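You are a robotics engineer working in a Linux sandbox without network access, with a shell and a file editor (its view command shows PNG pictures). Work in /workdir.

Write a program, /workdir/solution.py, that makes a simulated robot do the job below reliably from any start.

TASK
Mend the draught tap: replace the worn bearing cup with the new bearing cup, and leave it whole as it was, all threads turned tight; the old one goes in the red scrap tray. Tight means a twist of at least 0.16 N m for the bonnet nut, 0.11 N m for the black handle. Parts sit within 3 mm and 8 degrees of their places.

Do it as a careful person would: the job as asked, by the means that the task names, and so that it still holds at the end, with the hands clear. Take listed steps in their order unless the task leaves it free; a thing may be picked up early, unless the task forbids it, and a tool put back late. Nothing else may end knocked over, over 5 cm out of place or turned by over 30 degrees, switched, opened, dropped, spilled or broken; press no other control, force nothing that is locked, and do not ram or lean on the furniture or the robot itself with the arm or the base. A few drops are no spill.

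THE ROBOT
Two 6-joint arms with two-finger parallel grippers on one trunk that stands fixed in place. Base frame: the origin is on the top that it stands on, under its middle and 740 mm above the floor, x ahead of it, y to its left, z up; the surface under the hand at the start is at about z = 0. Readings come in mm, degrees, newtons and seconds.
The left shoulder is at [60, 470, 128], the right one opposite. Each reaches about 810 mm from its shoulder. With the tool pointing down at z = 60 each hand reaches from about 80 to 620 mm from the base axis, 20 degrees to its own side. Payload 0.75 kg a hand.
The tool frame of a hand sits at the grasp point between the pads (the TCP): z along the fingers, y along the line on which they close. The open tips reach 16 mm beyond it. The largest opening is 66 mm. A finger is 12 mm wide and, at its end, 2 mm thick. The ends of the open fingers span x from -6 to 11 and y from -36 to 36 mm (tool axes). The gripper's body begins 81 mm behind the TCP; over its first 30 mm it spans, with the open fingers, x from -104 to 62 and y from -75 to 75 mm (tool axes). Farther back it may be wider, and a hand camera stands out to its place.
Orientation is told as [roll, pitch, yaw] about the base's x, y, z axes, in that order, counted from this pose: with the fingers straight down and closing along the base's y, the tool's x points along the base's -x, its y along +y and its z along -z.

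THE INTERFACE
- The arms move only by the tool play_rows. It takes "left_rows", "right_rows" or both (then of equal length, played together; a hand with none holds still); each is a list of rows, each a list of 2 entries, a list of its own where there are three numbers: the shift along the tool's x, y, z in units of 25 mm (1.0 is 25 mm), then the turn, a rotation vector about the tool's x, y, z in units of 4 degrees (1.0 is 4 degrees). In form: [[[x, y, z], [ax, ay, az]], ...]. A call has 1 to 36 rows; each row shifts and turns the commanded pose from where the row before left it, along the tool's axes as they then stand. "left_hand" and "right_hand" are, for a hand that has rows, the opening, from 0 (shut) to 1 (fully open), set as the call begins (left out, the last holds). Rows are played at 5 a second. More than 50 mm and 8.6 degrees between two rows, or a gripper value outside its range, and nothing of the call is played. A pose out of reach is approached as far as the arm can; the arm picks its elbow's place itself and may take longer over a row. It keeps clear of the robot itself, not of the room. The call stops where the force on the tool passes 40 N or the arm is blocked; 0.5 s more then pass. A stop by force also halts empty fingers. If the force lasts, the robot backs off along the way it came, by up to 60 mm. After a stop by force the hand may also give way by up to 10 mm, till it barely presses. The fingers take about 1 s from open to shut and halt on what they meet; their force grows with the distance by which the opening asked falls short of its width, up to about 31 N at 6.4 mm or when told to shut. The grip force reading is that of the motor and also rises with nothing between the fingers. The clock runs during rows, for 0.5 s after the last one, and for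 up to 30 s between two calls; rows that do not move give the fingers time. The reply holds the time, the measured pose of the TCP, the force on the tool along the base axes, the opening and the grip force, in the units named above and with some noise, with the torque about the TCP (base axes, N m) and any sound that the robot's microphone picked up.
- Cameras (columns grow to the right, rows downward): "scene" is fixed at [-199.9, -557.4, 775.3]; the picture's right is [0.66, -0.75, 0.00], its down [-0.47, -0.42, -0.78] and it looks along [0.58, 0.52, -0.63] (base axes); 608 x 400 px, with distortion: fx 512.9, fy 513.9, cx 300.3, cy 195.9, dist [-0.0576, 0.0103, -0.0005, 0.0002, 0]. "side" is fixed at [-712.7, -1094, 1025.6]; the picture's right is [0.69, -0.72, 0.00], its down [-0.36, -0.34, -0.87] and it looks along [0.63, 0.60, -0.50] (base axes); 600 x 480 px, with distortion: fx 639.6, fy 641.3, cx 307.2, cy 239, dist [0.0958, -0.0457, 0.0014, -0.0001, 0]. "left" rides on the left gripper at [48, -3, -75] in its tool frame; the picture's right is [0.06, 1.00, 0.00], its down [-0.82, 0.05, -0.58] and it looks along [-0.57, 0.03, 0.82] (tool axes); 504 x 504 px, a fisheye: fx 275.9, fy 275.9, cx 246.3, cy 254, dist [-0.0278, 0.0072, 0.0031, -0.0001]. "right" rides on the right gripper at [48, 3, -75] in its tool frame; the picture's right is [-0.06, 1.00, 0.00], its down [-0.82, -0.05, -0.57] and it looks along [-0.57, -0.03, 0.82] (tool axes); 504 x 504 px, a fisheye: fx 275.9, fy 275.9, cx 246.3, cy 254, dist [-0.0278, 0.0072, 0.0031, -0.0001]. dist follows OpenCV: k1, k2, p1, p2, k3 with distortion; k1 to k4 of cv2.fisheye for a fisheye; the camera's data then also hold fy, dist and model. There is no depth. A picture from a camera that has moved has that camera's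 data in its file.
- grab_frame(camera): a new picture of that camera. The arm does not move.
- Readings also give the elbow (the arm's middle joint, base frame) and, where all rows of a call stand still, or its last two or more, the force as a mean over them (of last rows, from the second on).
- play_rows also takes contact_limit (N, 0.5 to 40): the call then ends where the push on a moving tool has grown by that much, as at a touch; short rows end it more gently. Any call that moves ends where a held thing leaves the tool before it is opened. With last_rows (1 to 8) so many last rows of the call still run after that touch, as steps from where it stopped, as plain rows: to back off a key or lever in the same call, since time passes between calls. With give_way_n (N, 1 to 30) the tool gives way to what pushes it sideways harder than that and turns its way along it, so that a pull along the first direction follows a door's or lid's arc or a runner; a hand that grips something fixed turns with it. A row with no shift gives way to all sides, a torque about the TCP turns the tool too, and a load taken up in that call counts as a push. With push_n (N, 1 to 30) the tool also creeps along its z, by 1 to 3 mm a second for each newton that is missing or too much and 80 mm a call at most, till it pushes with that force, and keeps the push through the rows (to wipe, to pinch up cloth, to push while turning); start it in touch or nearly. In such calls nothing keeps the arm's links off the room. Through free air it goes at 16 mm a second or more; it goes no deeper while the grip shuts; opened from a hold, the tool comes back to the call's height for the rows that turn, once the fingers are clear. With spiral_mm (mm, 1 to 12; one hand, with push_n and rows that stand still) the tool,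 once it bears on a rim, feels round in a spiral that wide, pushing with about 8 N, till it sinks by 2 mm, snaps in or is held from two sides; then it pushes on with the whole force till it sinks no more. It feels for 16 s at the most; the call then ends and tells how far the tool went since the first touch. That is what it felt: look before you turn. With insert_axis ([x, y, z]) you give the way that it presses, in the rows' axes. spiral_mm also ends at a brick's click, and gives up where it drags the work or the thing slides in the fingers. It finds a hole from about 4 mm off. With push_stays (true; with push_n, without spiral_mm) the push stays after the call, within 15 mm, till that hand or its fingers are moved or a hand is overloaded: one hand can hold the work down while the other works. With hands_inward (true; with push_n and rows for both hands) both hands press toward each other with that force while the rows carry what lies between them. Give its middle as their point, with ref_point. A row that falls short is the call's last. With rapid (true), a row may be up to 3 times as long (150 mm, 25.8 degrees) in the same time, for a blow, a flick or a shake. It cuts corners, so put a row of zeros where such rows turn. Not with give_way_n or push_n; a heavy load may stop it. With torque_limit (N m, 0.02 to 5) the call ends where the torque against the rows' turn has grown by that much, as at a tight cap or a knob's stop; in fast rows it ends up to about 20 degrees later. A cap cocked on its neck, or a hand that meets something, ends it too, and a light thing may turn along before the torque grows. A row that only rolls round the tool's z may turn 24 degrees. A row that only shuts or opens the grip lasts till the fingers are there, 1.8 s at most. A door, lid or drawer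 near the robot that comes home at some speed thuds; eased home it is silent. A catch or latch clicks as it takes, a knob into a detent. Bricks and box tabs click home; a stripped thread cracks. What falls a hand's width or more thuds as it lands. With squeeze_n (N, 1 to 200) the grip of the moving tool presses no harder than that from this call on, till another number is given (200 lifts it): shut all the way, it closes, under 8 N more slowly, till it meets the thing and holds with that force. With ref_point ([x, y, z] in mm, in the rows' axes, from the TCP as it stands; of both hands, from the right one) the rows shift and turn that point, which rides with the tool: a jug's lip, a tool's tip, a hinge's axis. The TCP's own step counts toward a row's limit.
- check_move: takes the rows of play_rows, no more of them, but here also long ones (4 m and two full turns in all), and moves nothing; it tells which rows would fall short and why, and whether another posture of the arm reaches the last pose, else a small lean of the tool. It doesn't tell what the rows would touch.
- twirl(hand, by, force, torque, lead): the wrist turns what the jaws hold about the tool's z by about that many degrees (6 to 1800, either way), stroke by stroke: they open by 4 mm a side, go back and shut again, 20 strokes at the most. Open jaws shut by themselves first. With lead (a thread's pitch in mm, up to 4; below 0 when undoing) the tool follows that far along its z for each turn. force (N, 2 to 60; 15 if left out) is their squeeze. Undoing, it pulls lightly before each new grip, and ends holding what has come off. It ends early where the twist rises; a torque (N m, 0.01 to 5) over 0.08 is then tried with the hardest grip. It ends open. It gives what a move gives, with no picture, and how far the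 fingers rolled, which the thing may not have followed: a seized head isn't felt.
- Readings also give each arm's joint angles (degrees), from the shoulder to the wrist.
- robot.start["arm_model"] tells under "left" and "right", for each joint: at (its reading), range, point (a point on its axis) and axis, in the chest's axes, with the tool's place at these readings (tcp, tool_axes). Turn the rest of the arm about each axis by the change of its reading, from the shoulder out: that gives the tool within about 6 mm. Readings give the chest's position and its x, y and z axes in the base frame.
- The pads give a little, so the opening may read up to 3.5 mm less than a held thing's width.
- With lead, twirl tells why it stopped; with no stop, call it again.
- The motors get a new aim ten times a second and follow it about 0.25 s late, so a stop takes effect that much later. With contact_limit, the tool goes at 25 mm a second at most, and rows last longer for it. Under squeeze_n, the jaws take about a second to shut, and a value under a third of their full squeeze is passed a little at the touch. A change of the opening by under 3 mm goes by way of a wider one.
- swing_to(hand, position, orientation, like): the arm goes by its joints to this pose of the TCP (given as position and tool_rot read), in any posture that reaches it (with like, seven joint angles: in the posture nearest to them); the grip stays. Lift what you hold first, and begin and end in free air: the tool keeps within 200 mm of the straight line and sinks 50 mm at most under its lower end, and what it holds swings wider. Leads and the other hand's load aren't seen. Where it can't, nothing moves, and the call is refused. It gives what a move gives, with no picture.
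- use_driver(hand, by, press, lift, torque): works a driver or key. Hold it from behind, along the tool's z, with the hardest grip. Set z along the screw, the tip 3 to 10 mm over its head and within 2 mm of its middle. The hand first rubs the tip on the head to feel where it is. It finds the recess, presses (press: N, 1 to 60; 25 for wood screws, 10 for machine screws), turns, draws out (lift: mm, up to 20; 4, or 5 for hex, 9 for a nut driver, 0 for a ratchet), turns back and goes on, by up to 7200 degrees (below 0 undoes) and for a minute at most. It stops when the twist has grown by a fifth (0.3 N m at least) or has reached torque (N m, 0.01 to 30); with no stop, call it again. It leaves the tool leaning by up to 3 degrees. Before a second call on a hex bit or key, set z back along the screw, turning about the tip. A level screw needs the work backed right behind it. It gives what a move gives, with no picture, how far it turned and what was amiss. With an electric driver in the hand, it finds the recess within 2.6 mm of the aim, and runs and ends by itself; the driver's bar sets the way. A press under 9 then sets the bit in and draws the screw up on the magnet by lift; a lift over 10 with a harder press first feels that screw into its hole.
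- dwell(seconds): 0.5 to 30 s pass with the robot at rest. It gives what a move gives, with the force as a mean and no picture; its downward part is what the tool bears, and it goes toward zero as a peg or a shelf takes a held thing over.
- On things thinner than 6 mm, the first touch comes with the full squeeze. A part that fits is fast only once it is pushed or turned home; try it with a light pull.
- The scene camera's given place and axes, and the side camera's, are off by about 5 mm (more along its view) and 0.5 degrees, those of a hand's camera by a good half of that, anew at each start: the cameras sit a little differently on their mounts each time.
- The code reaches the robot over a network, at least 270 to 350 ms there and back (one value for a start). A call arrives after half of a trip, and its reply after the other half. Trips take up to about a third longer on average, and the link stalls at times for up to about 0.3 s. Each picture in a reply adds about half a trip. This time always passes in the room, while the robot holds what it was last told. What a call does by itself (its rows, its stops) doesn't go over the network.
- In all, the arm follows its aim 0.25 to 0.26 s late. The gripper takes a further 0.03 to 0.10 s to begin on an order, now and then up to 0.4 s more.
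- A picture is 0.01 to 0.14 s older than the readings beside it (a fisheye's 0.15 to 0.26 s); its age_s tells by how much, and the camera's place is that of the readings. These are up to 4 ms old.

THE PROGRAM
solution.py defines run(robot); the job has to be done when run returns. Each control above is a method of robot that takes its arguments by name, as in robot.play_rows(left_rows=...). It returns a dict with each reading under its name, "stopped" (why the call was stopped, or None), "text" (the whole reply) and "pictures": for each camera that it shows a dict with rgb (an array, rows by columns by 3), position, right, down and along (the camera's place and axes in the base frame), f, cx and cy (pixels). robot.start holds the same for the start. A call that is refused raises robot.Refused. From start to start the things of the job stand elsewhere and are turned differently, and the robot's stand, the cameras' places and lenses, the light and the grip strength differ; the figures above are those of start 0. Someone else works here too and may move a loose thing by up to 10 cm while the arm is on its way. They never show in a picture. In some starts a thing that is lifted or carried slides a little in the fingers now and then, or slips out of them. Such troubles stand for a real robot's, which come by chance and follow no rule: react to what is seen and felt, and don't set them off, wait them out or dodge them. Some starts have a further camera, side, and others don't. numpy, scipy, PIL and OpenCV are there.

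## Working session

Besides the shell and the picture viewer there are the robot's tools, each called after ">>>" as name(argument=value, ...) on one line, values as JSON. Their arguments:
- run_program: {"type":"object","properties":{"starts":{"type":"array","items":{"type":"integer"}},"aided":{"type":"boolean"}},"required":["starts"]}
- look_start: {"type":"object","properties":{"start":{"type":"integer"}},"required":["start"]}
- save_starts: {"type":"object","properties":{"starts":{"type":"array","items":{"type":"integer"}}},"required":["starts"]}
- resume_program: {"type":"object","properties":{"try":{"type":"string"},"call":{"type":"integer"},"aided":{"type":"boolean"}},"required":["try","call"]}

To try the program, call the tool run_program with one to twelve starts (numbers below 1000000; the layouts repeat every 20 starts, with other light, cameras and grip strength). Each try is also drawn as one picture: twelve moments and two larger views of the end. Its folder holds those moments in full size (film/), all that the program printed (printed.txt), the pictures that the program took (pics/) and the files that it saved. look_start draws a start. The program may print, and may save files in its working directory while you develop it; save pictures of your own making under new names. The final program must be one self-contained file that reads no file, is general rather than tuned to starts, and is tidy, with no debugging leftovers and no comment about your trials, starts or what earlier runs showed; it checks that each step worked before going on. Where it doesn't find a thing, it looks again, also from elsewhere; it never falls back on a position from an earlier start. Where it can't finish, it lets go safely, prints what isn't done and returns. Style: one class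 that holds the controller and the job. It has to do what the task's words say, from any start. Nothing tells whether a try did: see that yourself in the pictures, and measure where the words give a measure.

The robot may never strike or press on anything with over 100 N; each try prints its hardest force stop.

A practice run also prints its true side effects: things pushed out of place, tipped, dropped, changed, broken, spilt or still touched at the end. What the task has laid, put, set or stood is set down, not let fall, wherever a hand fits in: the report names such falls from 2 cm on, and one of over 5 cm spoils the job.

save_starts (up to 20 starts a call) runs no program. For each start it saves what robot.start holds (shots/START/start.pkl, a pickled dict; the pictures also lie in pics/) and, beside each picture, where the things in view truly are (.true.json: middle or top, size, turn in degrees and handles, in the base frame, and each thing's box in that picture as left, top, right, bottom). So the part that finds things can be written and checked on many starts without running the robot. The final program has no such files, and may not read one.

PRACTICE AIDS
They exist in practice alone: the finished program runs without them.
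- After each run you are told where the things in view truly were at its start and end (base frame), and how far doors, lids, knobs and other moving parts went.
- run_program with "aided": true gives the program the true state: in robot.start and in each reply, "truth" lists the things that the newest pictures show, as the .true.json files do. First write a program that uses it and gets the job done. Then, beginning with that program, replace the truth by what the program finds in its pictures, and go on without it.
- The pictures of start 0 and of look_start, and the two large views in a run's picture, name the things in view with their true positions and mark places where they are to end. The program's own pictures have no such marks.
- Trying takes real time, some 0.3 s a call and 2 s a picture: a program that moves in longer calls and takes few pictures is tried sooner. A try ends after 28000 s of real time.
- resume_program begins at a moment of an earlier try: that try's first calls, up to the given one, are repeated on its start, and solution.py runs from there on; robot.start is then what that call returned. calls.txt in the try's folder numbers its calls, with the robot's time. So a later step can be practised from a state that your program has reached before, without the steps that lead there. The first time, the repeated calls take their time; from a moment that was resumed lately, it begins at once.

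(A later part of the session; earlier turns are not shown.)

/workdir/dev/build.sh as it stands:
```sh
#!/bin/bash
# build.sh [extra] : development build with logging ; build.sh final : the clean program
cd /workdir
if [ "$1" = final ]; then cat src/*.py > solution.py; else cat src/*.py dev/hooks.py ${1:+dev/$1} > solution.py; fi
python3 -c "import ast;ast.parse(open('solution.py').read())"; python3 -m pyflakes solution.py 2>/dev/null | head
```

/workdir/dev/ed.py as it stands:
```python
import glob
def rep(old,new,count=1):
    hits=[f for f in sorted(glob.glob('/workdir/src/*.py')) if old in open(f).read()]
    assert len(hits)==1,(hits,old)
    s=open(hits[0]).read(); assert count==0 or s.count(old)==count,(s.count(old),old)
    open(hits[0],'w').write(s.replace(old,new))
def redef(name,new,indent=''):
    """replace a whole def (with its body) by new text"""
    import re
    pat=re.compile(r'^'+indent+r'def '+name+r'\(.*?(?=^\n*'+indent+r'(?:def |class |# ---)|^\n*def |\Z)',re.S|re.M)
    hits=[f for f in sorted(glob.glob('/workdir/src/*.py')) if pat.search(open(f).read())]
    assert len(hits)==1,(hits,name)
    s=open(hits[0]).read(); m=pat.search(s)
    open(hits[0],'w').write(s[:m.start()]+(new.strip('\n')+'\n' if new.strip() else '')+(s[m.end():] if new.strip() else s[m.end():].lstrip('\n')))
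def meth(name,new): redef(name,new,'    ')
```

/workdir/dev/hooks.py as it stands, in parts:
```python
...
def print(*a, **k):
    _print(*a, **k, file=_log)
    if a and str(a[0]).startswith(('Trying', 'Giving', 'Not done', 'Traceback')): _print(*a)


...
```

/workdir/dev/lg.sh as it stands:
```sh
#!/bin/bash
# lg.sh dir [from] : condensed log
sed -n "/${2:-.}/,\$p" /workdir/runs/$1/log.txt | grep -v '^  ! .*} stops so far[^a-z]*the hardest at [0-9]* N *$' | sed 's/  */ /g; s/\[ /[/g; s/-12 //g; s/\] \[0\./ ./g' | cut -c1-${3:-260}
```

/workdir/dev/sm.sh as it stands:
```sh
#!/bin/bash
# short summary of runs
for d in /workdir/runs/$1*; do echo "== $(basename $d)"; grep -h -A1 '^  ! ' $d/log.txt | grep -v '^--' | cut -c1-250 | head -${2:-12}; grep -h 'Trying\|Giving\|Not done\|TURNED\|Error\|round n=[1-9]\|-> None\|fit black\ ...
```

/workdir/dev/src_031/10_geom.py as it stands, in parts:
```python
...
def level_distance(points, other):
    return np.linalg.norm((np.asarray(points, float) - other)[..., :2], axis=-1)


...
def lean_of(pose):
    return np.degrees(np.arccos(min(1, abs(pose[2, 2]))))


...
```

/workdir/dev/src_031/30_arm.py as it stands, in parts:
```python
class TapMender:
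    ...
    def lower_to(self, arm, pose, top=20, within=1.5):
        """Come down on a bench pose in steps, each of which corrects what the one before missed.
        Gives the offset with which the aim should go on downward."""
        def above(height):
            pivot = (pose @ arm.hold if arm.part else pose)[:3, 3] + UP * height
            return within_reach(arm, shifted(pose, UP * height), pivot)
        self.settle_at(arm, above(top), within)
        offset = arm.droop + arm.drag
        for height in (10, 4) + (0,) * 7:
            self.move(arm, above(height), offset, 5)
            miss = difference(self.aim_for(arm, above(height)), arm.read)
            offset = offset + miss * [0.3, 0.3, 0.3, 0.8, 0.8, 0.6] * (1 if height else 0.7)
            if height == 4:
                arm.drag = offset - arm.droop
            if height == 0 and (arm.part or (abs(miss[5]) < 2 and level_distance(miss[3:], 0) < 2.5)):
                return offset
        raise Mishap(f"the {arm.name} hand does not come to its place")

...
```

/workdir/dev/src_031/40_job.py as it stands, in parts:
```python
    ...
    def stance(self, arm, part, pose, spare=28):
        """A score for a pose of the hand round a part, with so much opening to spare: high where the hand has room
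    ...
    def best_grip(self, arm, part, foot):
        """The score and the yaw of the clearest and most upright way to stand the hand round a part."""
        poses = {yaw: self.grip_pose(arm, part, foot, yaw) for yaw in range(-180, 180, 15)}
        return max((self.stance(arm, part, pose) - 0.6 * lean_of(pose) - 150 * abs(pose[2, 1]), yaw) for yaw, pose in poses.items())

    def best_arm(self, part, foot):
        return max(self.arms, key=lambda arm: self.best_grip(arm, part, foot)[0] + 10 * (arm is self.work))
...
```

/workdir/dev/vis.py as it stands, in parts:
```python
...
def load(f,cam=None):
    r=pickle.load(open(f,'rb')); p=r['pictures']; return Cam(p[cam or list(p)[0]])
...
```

```bash
cd /workdir; dev/sm.sh 031 | grep -v 'fit black\|TURNED' | head -90; cat > dev/endchk.py <<'E'
import sys,glob,pickle,numpy as np
for d in sorted(glob.glob('/workdir/runs/'+sys.argv[1]+'*')):
    T={}
    for f in sorted(glob.glob(d+'/v*.pkl'),key=lambda f:int(f.split('/v')[-1].split('_')[0])):
        p=pickle.load(open(f,'rb'))
        for t in p['truth']: T[t['name']]=(t,f.split('/')[-1][:4])
    o=p['origin']
    print(d[-11:],'; '.join(f"{n.split()[-1] if 'worn' not in n else 'worn'} {np.round(np.array(T[n][0]['centre'][:2])-o).astype(int).tolist()} z{T[n][0]['foot_top_z'][0]:.0f} t{T[n][0]['tilt']} {T[n][1]}" for n in ('new bearing cup','friction washer','bonnet nut','brass collar','black handle','ball lever') if n in T))
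E
python3 dev/endchk.py 031; python3 dev/endchk.py 030
```

```text
== 031_start68
 round n=2 [0.7 0.6 101. ] -> [0.1 0.9 97.1] F [-1.2, 1.9, 0.3]
end 546 1152.3 cpu 68
== 031_start70
 round n=2 [-0.3 1.6 99.9] -> [0.2 0.9 96.6] F [-1.6, 2.7, 2.0]
end 521 1047.4 cpu 70
== 031_start71
Trying again: the left hand does not come to its place.
Trying again: the left hand does not come to its place.
 round n=8 [1.5 -1.4 150.6] -> [-1. 2. 143.6] F [-4.0, 6.3, -3.2]
 round n=8 [0.6 0.4 101.6] -> [-0.1 0.8 97. ] F [-3.1, 5.8, -3.5]
 round n=2 [-0.6 1.9 101.8] -> [0.1 0.9 99.2] F [0.7, -1.2, 2.7]
 round n=2 [1.2 -1.7 149.8] -> [-0. 0.3 142.4] F [4.9, -9.6, 5.7]
end 572 1204.5 cpu 68
== 031_start72
 round n=8 [2.6 1.3 151.8] -> [2.9 1.1 151.6] F [0.2, 1.6, 8.9]
Trying again: the friction washer does not go down the lever.
end 545 1125.2 cpu 67
== 031_start73
 find new bearing cup near [-37.1 112. -0.1] -> None true [-37. 111. 0.]
 round n=8 [0.3 -3.7 102.3] -> [-0.4 -0.6 101.1] F [-3.4, 4.0, -2.9]
end 560 1224.1 cpu 68
== 031_start74
end 476 978.7 cpu 62
== 031_start75
 round n=2 [-1.7 0.1 100.7] -> [-1.1 -0.6 95.5] F [-3.1, -4.7, -1.7]
 round n=8 [2.5 2.9 151.5] -> [-0.5 -1.1 142.2] F [-1.8, -2.4, -1.1]
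 round n=2 [0.1 -0.8 101.5] -> [-0.8 -0.7 100.2] F [-4.1, -6.0, -2.5]
 round n=6 [1.7 0.6 149.7] -> [-0.3 -0.3 141.9] F [3.4, 6.6, 8.8]
end 488 1025.0 cpu 57
== 031_start77
end 464 972.6 cpu 57
== 031_start78
 round n=2 [0.8 -0.5 99.2] -> [0.2 0.7 94.3] F [1.8, -1.8, 1.3]
end 459 932.5 cpu 59
== 031_start79
  ! [407 t=881.5] {} heard: thud stopped in row 9 (left hand): the held thing left the tool; the commanded pose is now the measured one
    at [-128.9   28.3  131.2] open 0.0 ff 24.6 F [2.5, -4.3, 0.3] T [0.04, -0.03, -0.05] {'name': 'brass collar', 'centre': [201.0, 108.0, 6.0], 'size': [20.0, 20.0, 12.0], 'yaw': 22.0, 'tilt': 0, 'foot_top_z': [0.0, 12.0]}
 round n=2 [0.1 0.4 103.1] -> [0.2 0.9 97.3] F [-1.3, 1.4, 0.5]
 round n=2 [1.7 0.6 147.2] -> [-0.1 0.7 140. ] F [0.1, 0.5, -0.6]
Trying again: the brass collar left the fingers.
end 539 1168.3 cpu 73
== 031_start88
end 553 1123.5 cpu 70
== 031_start96
end 481 1014.0 cpu 88
031_start68 cup [0, 0] z95 t1 v545; washer [0, 0] z112 t1 v545; nut [0, 0] z93 t0 v545; collar [0, 0] z124 t0 v545; handle [0, 0] z137 t0 v545; lever [0, 0] z72 t0 v545
031_start70 cup [0, 0] z95 t1 v520; washer [0, -1] z112 t1 v520; nut [0, 0] z93 t0 v520; collar [0, 0] z124 t0 v520; handle [0, 0] z137 t0 v520; lever [0, 0] z72 t0 v520
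031_start71 cup [0, 0] z95 t0 v571; washer [0, 0] z112 t0 v571; nut [0, 0] z93 t0 v571; collar [0, 0] z124 t0 v571; handle [0, 0] z137 t0 v571; lever [0, 0] z72 t0 v571
031_start72 cup [0, 0] z95 t1 v544; washer [0, 1] z112 t1 v388; nut [0, 0] z93 t0 v544; collar [0, 0] z124 t0 v544; handle [0, 0] z137 t0 v544; lever [0, 0] z72 t1 v481
031_start73 cup [0, 0] z95 t1 v559; washer [0, 0] z112 t1 v559; nut [0, 0] z93 t0 v559; collar [0, 0] z124 t0 v559; handle [0, 0] z137 t0 v559; lever [0, 0] z72 t0 v480
031_start74 cup [0, 0] z95 t1 v475; washer [0, -1] z112 t1 v306; nut [0, 0] z93 t0 v475; collar [0, 1] z124 t0 v475; handle [0, 0] z137 t0 v475; lever [0, 0] z72 t0 v397
031_start75 cup [0, 0] z95 t1 v487; washer [0, 1] z112 t1 v320; nut [0, 0] z93 t0 v487; collar [0, -1] z124 t0 v487; handle [0, 0] z137 t0 v487; lever [-1, -1] z72 t2 v418
031_start77 cup [0, 0] z95 t1 v463; washer [0, -1] z112 t1 v310; nut [0, 0] z93 t0 v463; collar [0, 0] z124 t0 v463; handle [0, 0] z137 t0 v463; lever [0, 0] z72 t1 v403
031_start78 cup [0, 1] z95 t1 v458; washer [1, 0] z112 t1 v305; nut [0, 0] z93 t0 v458; collar [0, 0] z124 t0 v458; handle [0, 0] z137 t0 v458; lever [0, 0] z72 t0 v397
031_start79 cup [0, 0] z95 t1 v538; washer [0, -1] z112 t1 v349; nut [0, 0] z93 t0 v538; collar [0, 0] z124 t0 v538; handle [0, 0] z137 t0 v538; lever [0, 0] z72 t0 v538
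031_start88 cup [0, 0] z95 t1 v552; washer [0, 0] z112 t1 v552; nut [0, 0] z93 t0 v552; collar [0, 0] z124 t0 v552; handle [0, 0] z137 t0 v552; lever [0, 0] z72 t0 v552
031_start96 cup [0, 0] z95 t1 v480; washer [1, -1] z112 t1 v328; nut [0, 0] z93 t0 v480; collar [0, 0] z124 t0 v480; handle [0, 0] z137 t0 v480; lever [0, 0] z72 t0 v418
030_start46 cup [0, 0] z95 t1 v543; washer [1, -1] z112 t1 v385; nut [0, 0] z93 t0 v543; collar [0, 0] z124 t0 v543; handle [0, 0] z137 t0 v543; lever [0, 0] z72 t0 v543
030_start48 cup [0, 0] z95 t1 v564; washer [0, 0] z112 t1 v564; nut [0, 0] z93 t0 v564; collar [0, 0] z124 t0 v564; handle [0, 0] z137 t0 v564; lever [0, 0] z72 t0 v564
030_start49 cup [0, 0] z95 t1 v479; washer [1, 0] z112 t1 v306; nut [0, 0] z93 t0 v479; collar [0, 0] z124 t0 v479; handle [0, 0] z137 t0 v479; lever [0, 0] z72 t0 v399
030_start60 cup [0, 0] z95 t1 v593; washer [0, 0] z112 t1 v593; nut [0, 0] z93 t0 v593; collar [0, -1] z124 t0 v593; handle [0, 0] z137 t0 v593; lever [0, 0] z72 t0 v593
030_start61 cup [0, 0] z95 t0 v661; washer [0, 0] z112 t0 v661; nut [0, 0] z93 t0 v661; collar [0, 0] z124 t0 v661; handle [0, 0] z137 t0 v661; lever [0, 0] z72 t0 v661
030_start62 cup [0, 0] z95 t1 v501; washer [0, 0] z112 t1 v501; nut [0, 0] z93 t0 v501; collar [0, 0] z124 t0 v501; handle [0, 0] z137 t0 v501; lever [0, 0] z72 t0 v501
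030_start63 cup [0, 0] z95 t0 v494; washer [-1, 0] z112 t1 v311; nut [0, 0] z93 t0 v494; collar [0, 0] z124 t0 v494; handle [0, 0] z137 t0 v494; lever [0, 0] z72 t0 v430
030_start64 cup [0, 1] z95 t1 v553; washer [0, -1] z112 t1 v401; nut [0, 0] z94 t0 v553; collar [0, 0] z125 t0 v553; handle [0, 0] z137 t0 v553; lever [0, 0] z72 t1 v491
030_start65 cup [0, 0] z95 t1 v472; washer [0, 1] z112 t1 v315; nut [0, 0] z93 t0 v472; collar [0, 0] z124 t0 v472; handle [0, 0] z137 t0 v472; lever [1, 0] z72 t0 v409
030_start67 cup [0, 0] z95 t1 v508; washer [0, -1] z112 t0 v350; nut [0, 0] z93 t0 v508; collar [0, 0] z124 t0 v508; handle [0, 0] z137 t0 v508; lever [0, 0] z72 t0 v446
030_start68 cup [69, -104] z0 t0 v027; nut [0, 0] z93 t0 v027; collar [0, 0] z124 t0 v027; handle [0, 0] z137 t0 v027
030_start76 cup [0, 0] z95 t1 v490; washer [1, 0] z112 t1 v335; nut [0, 0] z94 t0 v490; collar [0, 0] z125 t0 v490; handle [0, 0] z137 t0 v490; lever [0, -1] z72 t1 v427
```

```bash
cd /workdir; grep -n -B12 -A8 'Trying' runs/031_start71/log.txt | sed 's/  */ /g; s/\[ /[/g' | cut -c1-220; echo ------; grep -n -B12 -A8 'Trying' runs/031_start72/log.txt | sed 's/  */ /g; s/\[ /[/g' | cut -c1-220
```

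```text
27- take_off [73 t=172] brass collar
28- lower n=8 [0. -2. 142.5] miss [0.2 0.1 0.2 -0.6 0.7 1.2] droop [-2. -0.5 5.5] drag [0.7 1.2 2.4] lean 0.0
29- grip brass collar open 19.5 force 29.4 hold [2.6 -0. 16.9] crept [-0. 0.2 -0.4]
30- put_aside [85 t=197] left
31- held brass collar sup 0.96 exp [2.6 0. 16.9] fit [4.9 0.1 15.8] tilt -2.1 true [3.7 -0. 15.3] tilt 1
32- held brass collar sup 0.60 exp [2.6 0. 26.9] fit [1.1 0.3 27.6] tilt 4.0 true [3.7 -0. 15.3] tilt 1
33- set_down [87 t=203] left [-135. 175. 0.] -60
34- lower n=4 [-132.4 170.2 22.6] miss [0.5 0. 0. -1. -1.6 -1. ] droop [-0.8 0.7 0.1] drag [0.4 4.8 -4.7] lean 1.9
35- feel n=6 [-134. 176.4 7.9] -> [-133.3 175.4 0.2] F [0.1, -0.3, 9.7]
36- find brass collar near [-133.3 175.4 0. ] -> [-134.1 175.1 -0.2] true [-133. 173. 0.]
37-strip [100 t=222] bonnet nut
38- take_off [100 t=222] bonnet nut
39:Trying again: the left hand does not come to its place.
40-recover [113 t=247] bonnet nut
41:Trying again: the left hand does not come to its place.
42-recover [130 t=278] bonnet nut
43- lower n=4 [0. 0. 117.] miss [-0.2 -0.1 -0. 0. -1. -0.4] droop [1.2 -0.5 4. ] drag [-0.3 1.4 -2.3] lean 0.0
44-strip [141 t=297] bonnet nut
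45- take_off [141 t=297] bonnet nut
46- lower n=4 [0. 0. 117.] miss [-0.3 -0.2 -0.1 -0.1 -1. 1.8] droop [0.7 -1. 5.5] drag [-1.9 1.6 1. ] lean 0.0
47- grip bonnet nut open 32.7 force 29.7 hold [-1.9 0. 22.1] crept [-0.4 0.7 -0.1]
48- stroke [-0.5 1.7 117.2] Tz -0.13 open 32.9
49- stroke [-0.7 1.6 120.3] Tz -0.07 open 33.2
------
94- close_in [247 t=510] friction washer [-199.9 -173.7 -0. ] None
95- find friction washer near [-199.9 -173.7 -0. ] -> [-199.8 -172.9 -0.1] true [-200. -173. 0.]
96- lower n=5 [-199.8 -170.9 16.9] miss [-0.5 -0.1 0.3 0.6 -0.9 -0.7] droop [-4.5 1.7 2.1] drag [0.7 -2.8 -3.2] lean 0.0
97- find friction washer near [-199.8 -172.9 -0.1] -> [-199.5 -174.4 0. ] true [-200. -173. 0.]
98- lower n=4 [-199.5 -172.4 17. ] miss [-0.3 0. 0.2 -0.6 0. -0.7] droop [-5.1 1.8 2.3] drag [-0.4 -3.7 -4.2] lean 0.0
99- find friction washer near [-199.5 -174.4 0. ] -> [-199.8 -174.8 -0.1] true [-200. -173. 0.]
100- grip friction washer open 20.8 force 32.7 hold [1.4 0. 16.3] crept [0.3 -1.2 -1.4]
101- held friction washer sup 0.92 exp [1.4 0. 16.3] fit [1.4 -0.1 16.5] tilt 3.2 true [0.4 -1. 16.3] tilt 2
102- thread_on [263 t=541] right [-0.3 -1. 0. ]
103- held friction washer sup 0.92 exp [1.4 -0.1 16.5] fit [1.3 -0.1 18.1] tilt 0.4 true [-0.2 -0.2 20.3] tilt 3
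104- lower n=7 [-0.4 -0.8 170.2] miss [-0.2 0.2 -0.3 -1.5 -0. -3.7] droop [-0.6 0.1 6.2] drag [2.1 -0.8 -0.2] lean 3.5
105- round n=8 [2.6 1.3 151.8] -> [2.9 1.1 151.6] F [0.2, 1.6, 8.9]
106:Trying again: the friction washer does not go down the lever.
107-recover [282 t=592] friction washer
108- put_aside [283 t=593] right
109- held friction washer sup 0.94 exp [1.3 -0.1 18.1] fit [1.2 -0.1 18.5] tilt 0.6 true [0.4 -0.3 19.4] tilt 4
110- set_down [285 t=599] right [-200. -175. 0.] 90
111- lower n=5 [-200. -175.1 25.5] miss [-0.1 -0.2 0.3 -0.7 0.4 -0.7] droop [-5.8 1.8 2.8] drag [0.5 -2.5 -2.4] lean 4.2
112- feel n=6 [-199.3 -175.4 7.7] -> [-199.4 -174.3 -0.7] F [0.1, 0.3, 4.9]
113- find friction washer near [-199.4 -174.3 -0. ] -> [-199.4 -172.6 0.1] true [-199. -172. 0.]
114-refit [299 t=622] friction washer
```

```bash
cd /workdir; awk '$1>=100 && $1<=148' runs/031_start71/trace.txt | sed 's/  */ /g; s/\[ /[/g' | cut -c1-200
```

```text
101 reach_round/travel l n=18 tool [-3.9 -1.2 191.1] aim-read [3. 1.9 -6.1] rot [0.6 0.4 -0. ] op 61.6 F [0.8, -0.4, 1.9] q [59.3 39.5 37.6 -2.1 100.7 -30.2]
103 lower_to/settle_at l n=18 tool [-2.4 0.6 132.5] aim-read [1.6 0. 4.8] rot [-0.5 -0.4 -0.2] op 61.6 F [-1.9, 3.6, -1.8] q [59.1 38.4 50.9 -2. 89.8 -30.3]
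104 lower_to/settle_at l n=16 tool [0. -1.3 135.9] aim-read [1.5 1.3 6. ] rot [-0.7 -0.5 0.3] op 61.6 F [-1.8, 2.7, -1.0] q [59. 39.3 48.6 -2.3 91.2 -31. ]
105 reach_round/lower_to l n=3 tool [-0.4 3. 119.4] aim-read [2.2 3. 9. ] rot [-0.8 -0.5 0.4] op 61.6 F [5.4, -9.9, 1.7] q [58.8 38.8 52.7 -2.3 88.2 -31. ]
106 reach_round/lower_to l n=1 tool [-0.3 3.1 119.5] aim-read [2.4 0.5 7.5] rot [-0.9 -0.6 0.4] op 61.6 F [1.2, -1.6, -1.0] q [58.8 38.7 52.9 -2.2 88.1 -31. ]
107 reach_round/lower_to l n=1 tool [1.4 1.7 119.6] aim-read [1. -0.7 4.3] rot [-0.7 -0.3 0.1] op 61.6 F [0.6, -1.2, -0.2] q [58.8 38.7 52.8 -2.5 87.5 -30.6]
108 reach_round/lower_to l n=1 tool [1.2 1.3 119.6] aim-read [0.4 -1.3 3.2] rot [-0.7 -0.3 0. ] op 61.6 F [-0.8, 0.6, -0.2] q [58.8 38.7 52.9 -2.4 87.4 -30.5]
109 reach_round/lower_to l n=1 tool [1.5 1.1 119.7] aim-read [-0.5 -1.8 2.1] rot [-0.6 -0.3 -0. ] op 61.6 F [-2.1, 2.3, -0.7] q [58.8 38.7 52.8 -2.4 87.3 -30.6]
110 reach_round/lower_to l n=1 tool [1.8 0.6 119.7] aim-read [-1.6 -2. 0.9] rot [-0.6 -0.2 -0.1] op 61.6 F [-1.3, 0.4, 0.4] q [58.8 38.7 52.8 -2.4 87.2 -30.5]
111 reach_round/lower_to l n=1 tool [1.6 0.1 119.8] aim-read [-2.4 -1.8 -0.3] rot [-0.5 -0.2 -0.2] op 61.6 F [-1.5, 1.6, 0.0] q [58.8 38.7 52.8 -2.4 87.2 -30.4]
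112 reach_round/lower_to l n=1 tool [0.5 -0.3 119.9] aim-read [-2.2 -1.5 -1.6] rot [-0.4 -0.1 -0.3] op 61.6 F [-1.6, 4.5, -0.4] q [59. 38.7 52.9 -2.4 87.2 -30.3]
113 reach_round/lower_to l n=1 tool [0.4 -1.5 119.7] aim-read [-2.4 -0.2 -2.6] rot [-0.2 -0. -0.3] op 61.6 F [-0.7, 1.9, 1.3] q [59. 38.7 52.8 -2.3 86.9 -30.3]
114 recover l n=1 tool [1.3 -2.5 119.6] aim-read [-3.3 0.8 -2.5] rot [0.1 0.2 -0.3] op 65.5 F [2.1, -3.6, 1.8] q [59. 38.7 52.8 -2.4 86.6 -30.3]
115 recover/rise l n=6 tool [-0.6 -0.5 179.8] aim-read [2.6 -0.6 0.2] rot [-0.3 -0.3 0.2] op 65.5 F [-4.9, 8.5, -2.9] q [59.1 38.6 41.5 -2.3 97.4 -30.5]
116 reach_round/travel l n=2 tool [-1.6 1. 191.6] aim-read [3.2 0.2 -0.7] rot [0. -0.1 0.3] op 61.9 F [-6.8, 10.3, -4.5] q [59.1 39.6 37.4 -2.3 101.1 -30.7]
118 lower_to/settle_at l n=18 tool [1.6 0.7 141.8] aim-read [-0. 0.5 1.2] rot [-0.5 -0.4 -0.1] op 61.9 F [-2.4, 2.6, -0.4] q [58.8 38.6 48.8 -2.2 91.2 -30.5]
119 lower_to/settle_at l n=16 tool [-0.3 -0.1 134. ] aim-read [0.3 0.6 4.2] rot [-0.5 -0.2 0.2] op 61.9 F [-1.7, 3.4, -1.9] q [59.1 38.5 50.5 -2.5 89.7 -30.7]
120 lower_to/settle_at l n=16 tool [-0.8 1.1 134.1] aim-read [1.1 -0.5 7.2] rot [-0.9 -0.5 0.1] op 61.9 F [0.1, 1.8, -1.7] q [59. 38.7 50.1 -2.3 90.5 -30.6]
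121 lower_to/settle_at l n=16 tool [-0. -0.9 141.1] aim-read [1.1 0.4 3.1] rot [-0.5 -0.3 0.1] op 61.9 F [-1.1, 2.2, -0.5] q [59. 38.6 48.9 -2.2 91. -30.6]
122 reach_round/lower_to l n=3 tool [0.7 -1.8 131.9] aim-read [1.3 2. -0.9] rot [0.1 0. 0.2] op 61.9 F [1.6, -3.8, 2.2] q [59. 38.6 50.6 -2.2 89. -30.5]
123 reach_round/lower_to l n=2 tool [0.2 -1.2 120.7] aim-read [1.2 2.9 1.5] rot [0.1 -0. 0.3] op 61.9 F [3.2, -5.6, 1.7] q [59. 38.7 52.7 -2.2 87.1 -30.6]
124 reach_round/lower_to l n=1 tool [-0.3 -0.3 114.2] aim-read [1.6 2.9 4.2] rot [-0.1 -0.1 0.3] op 61.9 F [4.1, -6.1, 1.5] q [59. 38.6 54. -2.3 86.1 -30.5]
125 reach_round/lower_to l n=1 tool [-0.6 0.3 113. ] aim-read [2. 2.5 6.6] rot [-0.1 -0.2 0.3] op 61.9 F [3.7, -7.2, 1.6] q [59. 38.6 54.3 -2.2 86. -30.5]
126 reach_round/lower_to l n=1 tool [-1.4 1.4 113.3] aim-read [3.2 1.2 8. ] rot [-0.4 -0.4 0.3] op 61.9 F [1.5, -1.8, -0.9] q [59. 38.6 54.3 -2.2 86.4 -30.5]
127 reach_round/lower_to l n=1 tool [-1.7 2.2 114.3] aim-read [4.3 -0.4 8.6] rot [-0.8 -0.7 0.2] op 61.9 F [-2.3, 3.1, -2.9] q [59. 38.7 53.9 -2.2 87. -30.6]
128 reach_round/lower_to l n=1 tool [-0.6 0.6 119.5] aim-read [4.1 -0. 4.5] rot [-0.4 -0.5 0.2] op 61.9 F [-2.7, 6.9, -2.0] q [59. 38.6 53. -2.2 87.3 -30.6]
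129 reach_round/lower_to l n=1 tool [-0.4 0.4 120. ] aim-read [4.2 -0.1 3. ] rot [-0.3 -0.5 0.2] op 61.9 F [-4.2, 7.1, -1.9] q [58.9 38.6 53. -2.1 87.3 -30.6]
130 reach_round/lower_to l n=1 tool [-0.2 0.4 120.4] aim-read [4.3 -0.4 1.4] rot [-0.3 -0.4 0.2] op 61.9 F [-3.8, 6.2, -2.5] q [58.9 38.6 52.9 -2.2 87.3 -30.6]
131 recover l n=1 tool [1. 0.5 121.5] aim-read [3.1 -0.5 0.2] rot [-0.4 -0.2 0.1] op 65.7 F [-4.9, 8.6, -2.3] q [58.9 38.7 52.5 -2.5 87.7 -30.6]
132 recover/rise l n=5 tool [1.3 -1.1 180. ] aim-read [0.8 -0.3 -0.1] rot [-0.2 -0.1 0.2] op 65.7 F [-5.3, 8.7, -3.2] q [59. 39.6 39.6 -2.4 98.7 -30.8]
133 reach_round/travel l n=2 tool [-0.3 0.9 188. ] aim-read [1.4 -0.5 0.1] rot [-0.3 -0.1 0.2] op 61.4 F [-5.9, 9.6, -4.3] q [59. 40.2 37.1 -2.4 101.2 -30.7]
135 lower_to/settle_at l n=18 tool [-0.1 0.8 136.1] aim-read [1.2 -0.5 4. ] rot [-0.7 -0.4 -0.2] op 61.4 F [-3.9, 5.7, -1.9] q [58.9 38.6 49.9 -2.3 90.5 -30.4]
136 reach_round/lower_to l n=3 tool [0.9 -0.4 130.4] aim-read [0.4 2.1 -1.2] rot [-0. -0. 0.] op 61.4 F [2.9, -4.7, 2.9] q [58.9 38.6 50.9 -2.3 89. -30.6]
137 reach_round/lower_to l n=2 tool [-0.3 1.3 118.5] aim-read [0.9 0.6 2.7] rot [-0.5 -0.3 0.1] op 61.4 F [4.1, -6.4, 1.6] q [58.9 38.6 53.2 -2.3 87.3 -30.6]
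138 reach_round/lower_to l n=1 tool [-0. 1. 117.4] aim-read [0.9 -0.2 1.3] rot [-0.5 -0.3 0.1] op 61.4 F [-0.2, -0.8, 0.7] q [58.9 38.6 53.4 -2.3 87. -30.6]
139 recover l n=1 tool [-0.1 1.7 117.7] aim-read [1. -0.9 1.1] rot [-0.7 -0.4 0.1] op 33.0 F [-0.4, 1.3, -0.3] q [58.9 38.7 53.3 -2.3 87.3 -30.7]
140 recover l n=1 tool [-0. 0.9 117.7] aim-read [0.9 -0.1 1.1] rot [-0.4 -0.4 0.1] op 65.8 F [-0.9, 1.3, -0.4] q [58.9 38.6 53.4 -2.2 87. -30.7]
141 recover/rise l n=6 tool [0.3 -0.8 179.8] aim-read [1.3 -0.1 1.5] rot [-0.4 -0.4 -0.1] op 65.8 F [-5.4, 9.1, -2.9] q [58.9 39.9 39.1 -2. 99.3 -30.8]
142 reach_round/travel l n=2 tool [0.7 0.5 188.6] aim-read [0.5 -1. 0.4] rot [-0.3 -0. 0.1] op 62.0 F [-5.9, 9.7, -4.2] q [58.9 40.3 36.6 -2.4 101.4 -30.8]
144 lower_to/settle_at l n=18 tool [0.5 0.5 135.5] aim-read [0.7 -1. 5.5] rot [-0.9 -0.5 -0. ] op 62.0 F [-1.9, 3.7, -1.6] q [58.9 38.8 49.6 -2.3 90.6 -30.7]
145 reach_round/lower_to l n=3 tool [1.8 -1.2 127.3] aim-read [-1.4 1.5 2.9] rot [-0.2 -0.1 0.1] op 62.0 F [3.7, -6.6, 1.9] q [58.9 38.9 50.9 -2.3 88.7 -30.6]
146 reach_round/lower_to l n=2 tool [0.2 0.9 115.2] aim-read [-1.2 0.4 8.9] rot [-0.7 -0.4 0.1] op 62.0 F [6.1, -9.0, 1.7] q [58.9 38.8 53.4 -2.3 86.9 -30.6]
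147 reach_round/lower_to l n=1 tool [0.1 1. 115.2] aim-read [-1.3 -0.5 8.3] rot [-0.8 -0.4 -0. ] op 62.0 F [2.3, -3.2, 0.2] q [58.9 38.8 53.5 -2.3 86.9 -30.5]
148 strip/take_off l n=1 tool [-0.3 1.7 115.1] aim-read [-0.9 -1.2 8.4] rot [-1. -0.4 -0.1] op 32.7 F [0.4, 0.9, -0.9] q [58.9 38.7 53.6 -2.4 87. -30.4]
```

```bash
cd /workdir; awk '$1>=263 && $1<=283' runs/031_start72/trace.txt | sed 's/  */ /g; s/\[ /[/g' | cut -c1-200; echo; grep -B1 -h 'round n=' runs/031_start*/log.txt runs/030_start*/log.txt | grep -A1 '^    lower' | grep -v '^--' | paste - - | sed 's/  */ /g; s/\[ /[/g' | awk -F'[][]' '{split($4,m," "); print $1, "miss", m[4],m[5],m[6], $9, $10}' | sed 's/lower //; s/round //' | sort -t= -k3 | awk '!/n=0/'
```

```text
264 thread_on/travel r n=23 tool [-75.5 -0.6 189. ] aim-read [0.4 2.9 1.8] rot [1. 0.5 -0.3] op 20.7 F [-1.1, -6.5, -2.6] q [76.7 18.9 72.6 -4.2 87.8 -15. ]
266 refit/thread_on r n=4 tool [-8. -0.7 187.8] aim-read [2.5 1.7 4.5] rot [1.1 0.7 0.1] op 20.7 F [-2.3, -6.3, -2.5] q [68.8 23.6 65.6 -3.9 90.1 -22.5]
267 lower_to/settle_at r n=16 tool [-4.6 2.1 185.8] aim-read [-0.8 -1.1 4.6] rot [1.1 0.5 0. ] op 20.7 F [-0.1, 0.6, 0.1] q [68.5 24.5 64.6 -3.7 90.3 -22.9]
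268 lower_to/settle_at r n=16 tool [1.1 -1.5 189.5] aim-read [-2.3 -0.3 3.4] rot [1. 0.2 0.1] op 20.7 F [-0.6, -0.5, -1.1] q [67.6 24. 64.7 -3.5 90.3 -23.8]
269 lower_to/settle_at r n=16 tool [-0.7 -1.5 184.7] aim-read [-1.9 0.4 6.8] rot [1.3 0.2 0.1] op 20.7 F [0.5, 1.7, 0.1] q [68. 23.9 65.8 -3.8 89.4 -23.4]
270 lower_to/settle_at r n=16 tool [-1.6 -0.6 188.8] aim-read [-0.6 0.1 6.2] rot [1.3 0.2 0.2] op 20.7 F [-0.4, 0.4, 0.1] q [68.1 23.9 65. -3.9 90. -23.3]
271 thread_on/lower_to r n=3 tool [-2. -2.2 173.8] aim-read [0.5 -2.2 8.2] rot [1. 0.2 -0. ] op 20.7 F [1.4, 4.4, 0.3] q [68.1 23.8 68. -4. 87.5 -23.6]
272 thread_on/lower_to r n=1 tool [-1.9 -3. 173.6] aim-read [1.8 -0.2 6.1] rot [1.4 0.1 -0.1] op 20.7 F [-2.4, -4.6, -2.2] q [68.1 23.8 68. -3.9 87.7 -23.8]
273 thread_on/lower_to r n=1 tool [1.1 -0.8 173.8] aim-read [0. -0.7 2.3] rot [0.7 0.4 -0.2] op 20.7 F [-0.7, 0.2, 0.4] q [67.8 23.8 68.1 -3.9 86.7 -24. ]
274 refit/thread_on r n=6 tool [2.3 1.1 169.9] aim-read [-2. -2.6 -6.2] rot [-0.5 0.9 -0.2] op 20.7 F [0.9, 3.5, 11.6] q [67.8 23.3 69.6 -4. 84.4 -24. ]
275 thread_on/feel_round r n=8 tool [1.9 0.4 169.6] aim-read [-0.9 -3.3 -4.2] rot [0.2 0.8 0. ] op 20.7 F [-0.4, 1.4, 6.1] q [67.8 23.3 69.6 -3.9 84.6 -23.9]
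276 thread_on/feel_round r n=8 tool [2.1 -0.6 169.7] aim-read [-0.3 -2.9 -4.2] rot [-0.1 0.7 0. ] op 20.7 F [-1.7, -1.7, 5.4] q [67.7 23. 70.2 -3.7 84.1 -24.1]
277 thread_on/feel_round r n=8 tool [1.9 -2.1 169.8] aim-read [0.6 -2.2 -4.3] rot [-0.1 0.7 0. ] op 20.7 F [-1.1, -3.5, 5.1] q [67.6 22.6 70.7 -3.7 84. -24.1]
278 thread_on/feel_round r n=8 tool [2.1 -3.2 169.7] aim-read [1.1 -1.8 -4.2] rot [-0.2 0.7 -0.1] op 20.7 F [-3.0, -4.0, 6.2] q [67.5 22.4 71.1 -3.7 83.7 -24.3]
279 thread_on/feel_round r n=8 tool [2.3 -3.9 169.9] aim-read [1.6 -1.8 -4.4] rot [-0. 0.5 -0.2] op 20.7 F [-2.6, -4.9, 3.1] q [67.4 22.4 71. -3.6 84. -24.5]
280 thread_on/feel_round r n=8 tool [2.3 -3.9 169.9] aim-read [2.3 -2.5 -4.4] rot [-0.3 0.6 -0.2] op 20.7 F [-2.4, -3.0, 5.7] q [67.4 22.2 71.4 -3.5 83.6 -24.5]
281 thread_on/feel_round r n=8 tool [0.8 -4.5 169.9] aim-read [4.5 -2.7 -4.4] rot [-0.3 0.5 -0.3] op 20.7 F [-2.7, -3.2, 4.9] q [67.5 22. 71.7 -3.4 83.5 -24.5]
282 thread_on/feel_round r n=16 tool [2.7 0.9 169.7] aim-read [-3.6 -1.5 -4.2] rot [-0.1 0.6 0.1] op 20.7 F [0.2, 1.6, 8.9] q [67.6 23.3 69.6 -3.6 84.4 -24. ]
283 recover/rise r n=3 tool [1.6 0.2 181. ] aim-read [-1.7 1.6 11.5] rot [2. -0.1 0. ] op 20.7 F [-1.2, -2.8, -2.7] q [67.6 23.4 67.4 -3.5 87. -24.1]

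 n=7  miss 0.7 -2.3 -1.  lean 2.2	 n=2  0.8 -2.6 149.9
 n=7  miss -0.8 -0.6 -0.4  lean 0.3	 n=2  1.2 -1.7 149.8
 n=7  miss -0.5 -1.7 -2.  lean 4.8	 n=2  1.7 0.6 147.2
 n=7  miss -0.6 -0.5 -2.  lean 2.0	 n=2  2.2 -1.3 148. 
 n=7  miss 2.1 0.5 -0.5  lean 3.3	 n=3  -0.8 -1.7 150.7
 n=7  miss 1.1 -1.9 0.8  lean 2.4	 n=5  0.9 -2.5 150.7
 n=7  miss -1.5 1.4 1.5  lean 1.4	 n=6  1.7 0.6 149.7
 n=7  miss -0.6 -0.4 -3.5  lean 1.1	 n=7  3.5 -3.4 125.4
 n=6  miss 2. 1. 1.1  lean 2.6	 n=8  -1.8 -1.2 150.8
 n=7  miss -0. -1. -4.3  lean 1.4	 n=8  1.5 -1.4 150.6
 n=7  miss -0.1 1.6 -1.9  lean 3.4	 n=8  2.5 2.9 151.5
 n=7  miss -1.5 -0. -3.7  lean 3.5	 n=8  2.6 1.3 151.8
```

```bash
cd /workdir/dev; python3 - <<'E'
from ed import *
rep('''        for height in (10, 4) + (0,) * 7:
''','''        for step, height in enumerate((10, 4) + (0,) * 7):
''')
rep('''            if height == 0 and (arm.part or (abs(miss[5]) < 2 and level_distance(miss[3:], 0) < 2.5)):
''','''            slack = 1.5 + 0.25 * step
            if height == 0 and (arm.part or (abs(miss[5]) < slack and level_distance(miss[3:], 0) < slack + 0.5)):
''')
rep('''        return max((self.stance(arm, part, pose) - 0.6 * lean_of(pose) - 150 * abs(pose[2, 1]), yaw) for yaw, pose in poses.items())
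''','''        return max((self.stance(arm, part, pose) - 0.6 * lean_of(pose) - 150 * abs(pose[2, 1]), yaw)
                   for yaw, pose in poses.items())
''')
E
cd ..; dev/build.sh; dev/lg.sh 031_start73 '^refit.*new bearing' 200 | head -40
```

```text
refit [231 t=509] new bearing cup
 fit lever [-0.3 -0.6 -0. ] sup 0.62 [345.0, 20.0, 111.0] 0 -88.0
 fit lever [-0.8 0.5 -0.2] sup 0.71 [345.0, 20.0, 111.0] 0 -88.0
 fit lever [-0.2 -0.4 -0.1] sup 0.67 [345.0, 20.0, 111.0] 0 -88.0
 pick_up [240 t=526] new bearing cup
 close_in [240 t=526] new bearing cup [-37.3 111.3 0. ] None
 find new bearing cup near [-37.3 111.3 0. ] -> [-37.1 112. -0.1] true [-37. 111. 0.]
 lower n=5 [-39.1 111.5 26.4] miss [-0.3 -0.1 -0.3 -0.1 -2.5 1.3] droop [-0.9 0.5 -0.4] drag [-0.9 2.4 -6.8] lean 0.0
 find new bearing cup near [-37.1 112. -0.1] -> None true [-37. 111. 0.]
 find new bearing cup near [-37.1 112. -0.1] -> [-37. 112. -0.] true [-37. 111. 0.]
 lower n=7 [-39. 111.5 26.5] miss [-0.2 0.2 -0.3 0.5 -1. 0. ] droop [-0.5 0.8 0.1] drag [-2.3 2.7 -7.3] lean 0.0
 find new bearing cup near [-37. 112. -0.] -> [-37.7 112.5 0. ] true [-37. 111. 0.]
 grip new bearing cup open 16.7 force 33.1 hold [2.8 0. 25.8] crept [-0.7 -0.3 -0.4]
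 held new bearing cup sup 0.49 exp [2.8 0. 15.8] fit [4.4 0.1 20.1] tilt -2.4 true [2.9 1.5 25.8] tilt 0
 held new bearing cup sup 0.79 exp [2.8 0. 25.8] fit [1.9 0.2 27.7] tilt 0.8 true [2.9 1.5 25.8] tilt 0
 thread_on [262 t=576] left [-0.3 -0.4 0. ]
 held new bearing cup sup 0.67 exp [1.9 0.2 17.7] fit [-1. 0.5 16. ] tilt 2.5 true [3.9 0.4 25. ] tilt 1
 held new bearing cup sup 0.67 exp [1.9 0.2 27.7] fit [2.3 0.2 26.9] tilt 1.1 true [3.9 0.4 25. ] tilt 1
 lower n=6 [-0.5 -1.8 178.9] miss [-0.2 -0.2 -0.1 0.2 -0.1 -1.9] droop [-1.5 2.6 3.3] drag [0.1 -0.4 1.5] lean 1.9
 round n=0 [-0.4 -0.9 139.6] -> [-0.4 -0.9 139.6] F [6.1, -7.9, 1.8]
 feel n=5 [-0.6 -0. 96.4] -> [-0.4 0. 93.8] F [1.9, -2.6, -0.6]
 round n=0 [-0.4 0. 93.8] -> [-0.4 0. 93.8] F [1.9, -2.6, -0.6]
refit [280 t=614] friction washer
 fit lever [-0.2 -0.8 -0.1] sup 0.55 [345.0, 20.0, 111.0] 0 -88.0
 fit lever [-0.7 0.3 -0.2] sup 0.83 [345.0, 20.0, 111.0] 0 -88.0
 fit lever [-0.5 -0.8 -0.1] sup 0.62 [345.0, 20.0, 111.0] 0 -88.0
 pick_up [288 t=625] friction washer
 close_in [288 t=625] friction washer [-153.3 50.7 -0.1] None
 find friction washer near [-153.3 50.7 -0.1] -> [-153.3 50.5 -0. ] true [-152. 51. 0.]
 lower n=6 [-151.8 51.9 17. ] miss [0.5 -0. -0. 0.3 0.2 -1.1] droop [-3. 0.2 1. ] drag [-0.7 2.4 -4.5] lean 0.0
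 find friction washer near [-153.3 50.5 -0. ] -> [-153.5 52.2 -0.4] true [-152. 51. 0.]
 grip friction washer open 20.7 force 32.6 hold [1. 0. 16.8] crept [0.2 0.6 -1.4]
 held friction washer sup 0.90 exp [1. 0. 16.8] fit [1.7 0.2 15.9] tilt 2.5 true [1.4 -1.2 16.2] tilt 1
 thread_on [300 t=652] left [-0.5 -0.8 0. ]
 held friction washer sup 0.94 exp [1.7 0.2 15.9] fit [1.7 0.2 16.1] tilt 0.1 true [2.7 0.1 16.8] tilt 3
 lower n=7 [-0.8 -1.8 168.2] miss [-0.2 -0.2 0. 0.2 -0.3 -1.7] droop [-1.4 2. 4.9] drag [0.7 0.2 2.9] lean 2.6
 round n=0 [0.5 -2.1 141.2] -> [0.5 -2.1 141.2] F [3.9, -6.0, 2.4]
 feel n=4 [0.6 -1.5 116.3] -> [0.3 -0.2 112.6] F [-2.7, 1.5, -1.5]
 round n=0 [0.3 -0.2 112.6] -> [0.3 -0.2 112.6] F [-2.7, 1.5, -1.5]
refit [318 t=692] bonnet nut
```

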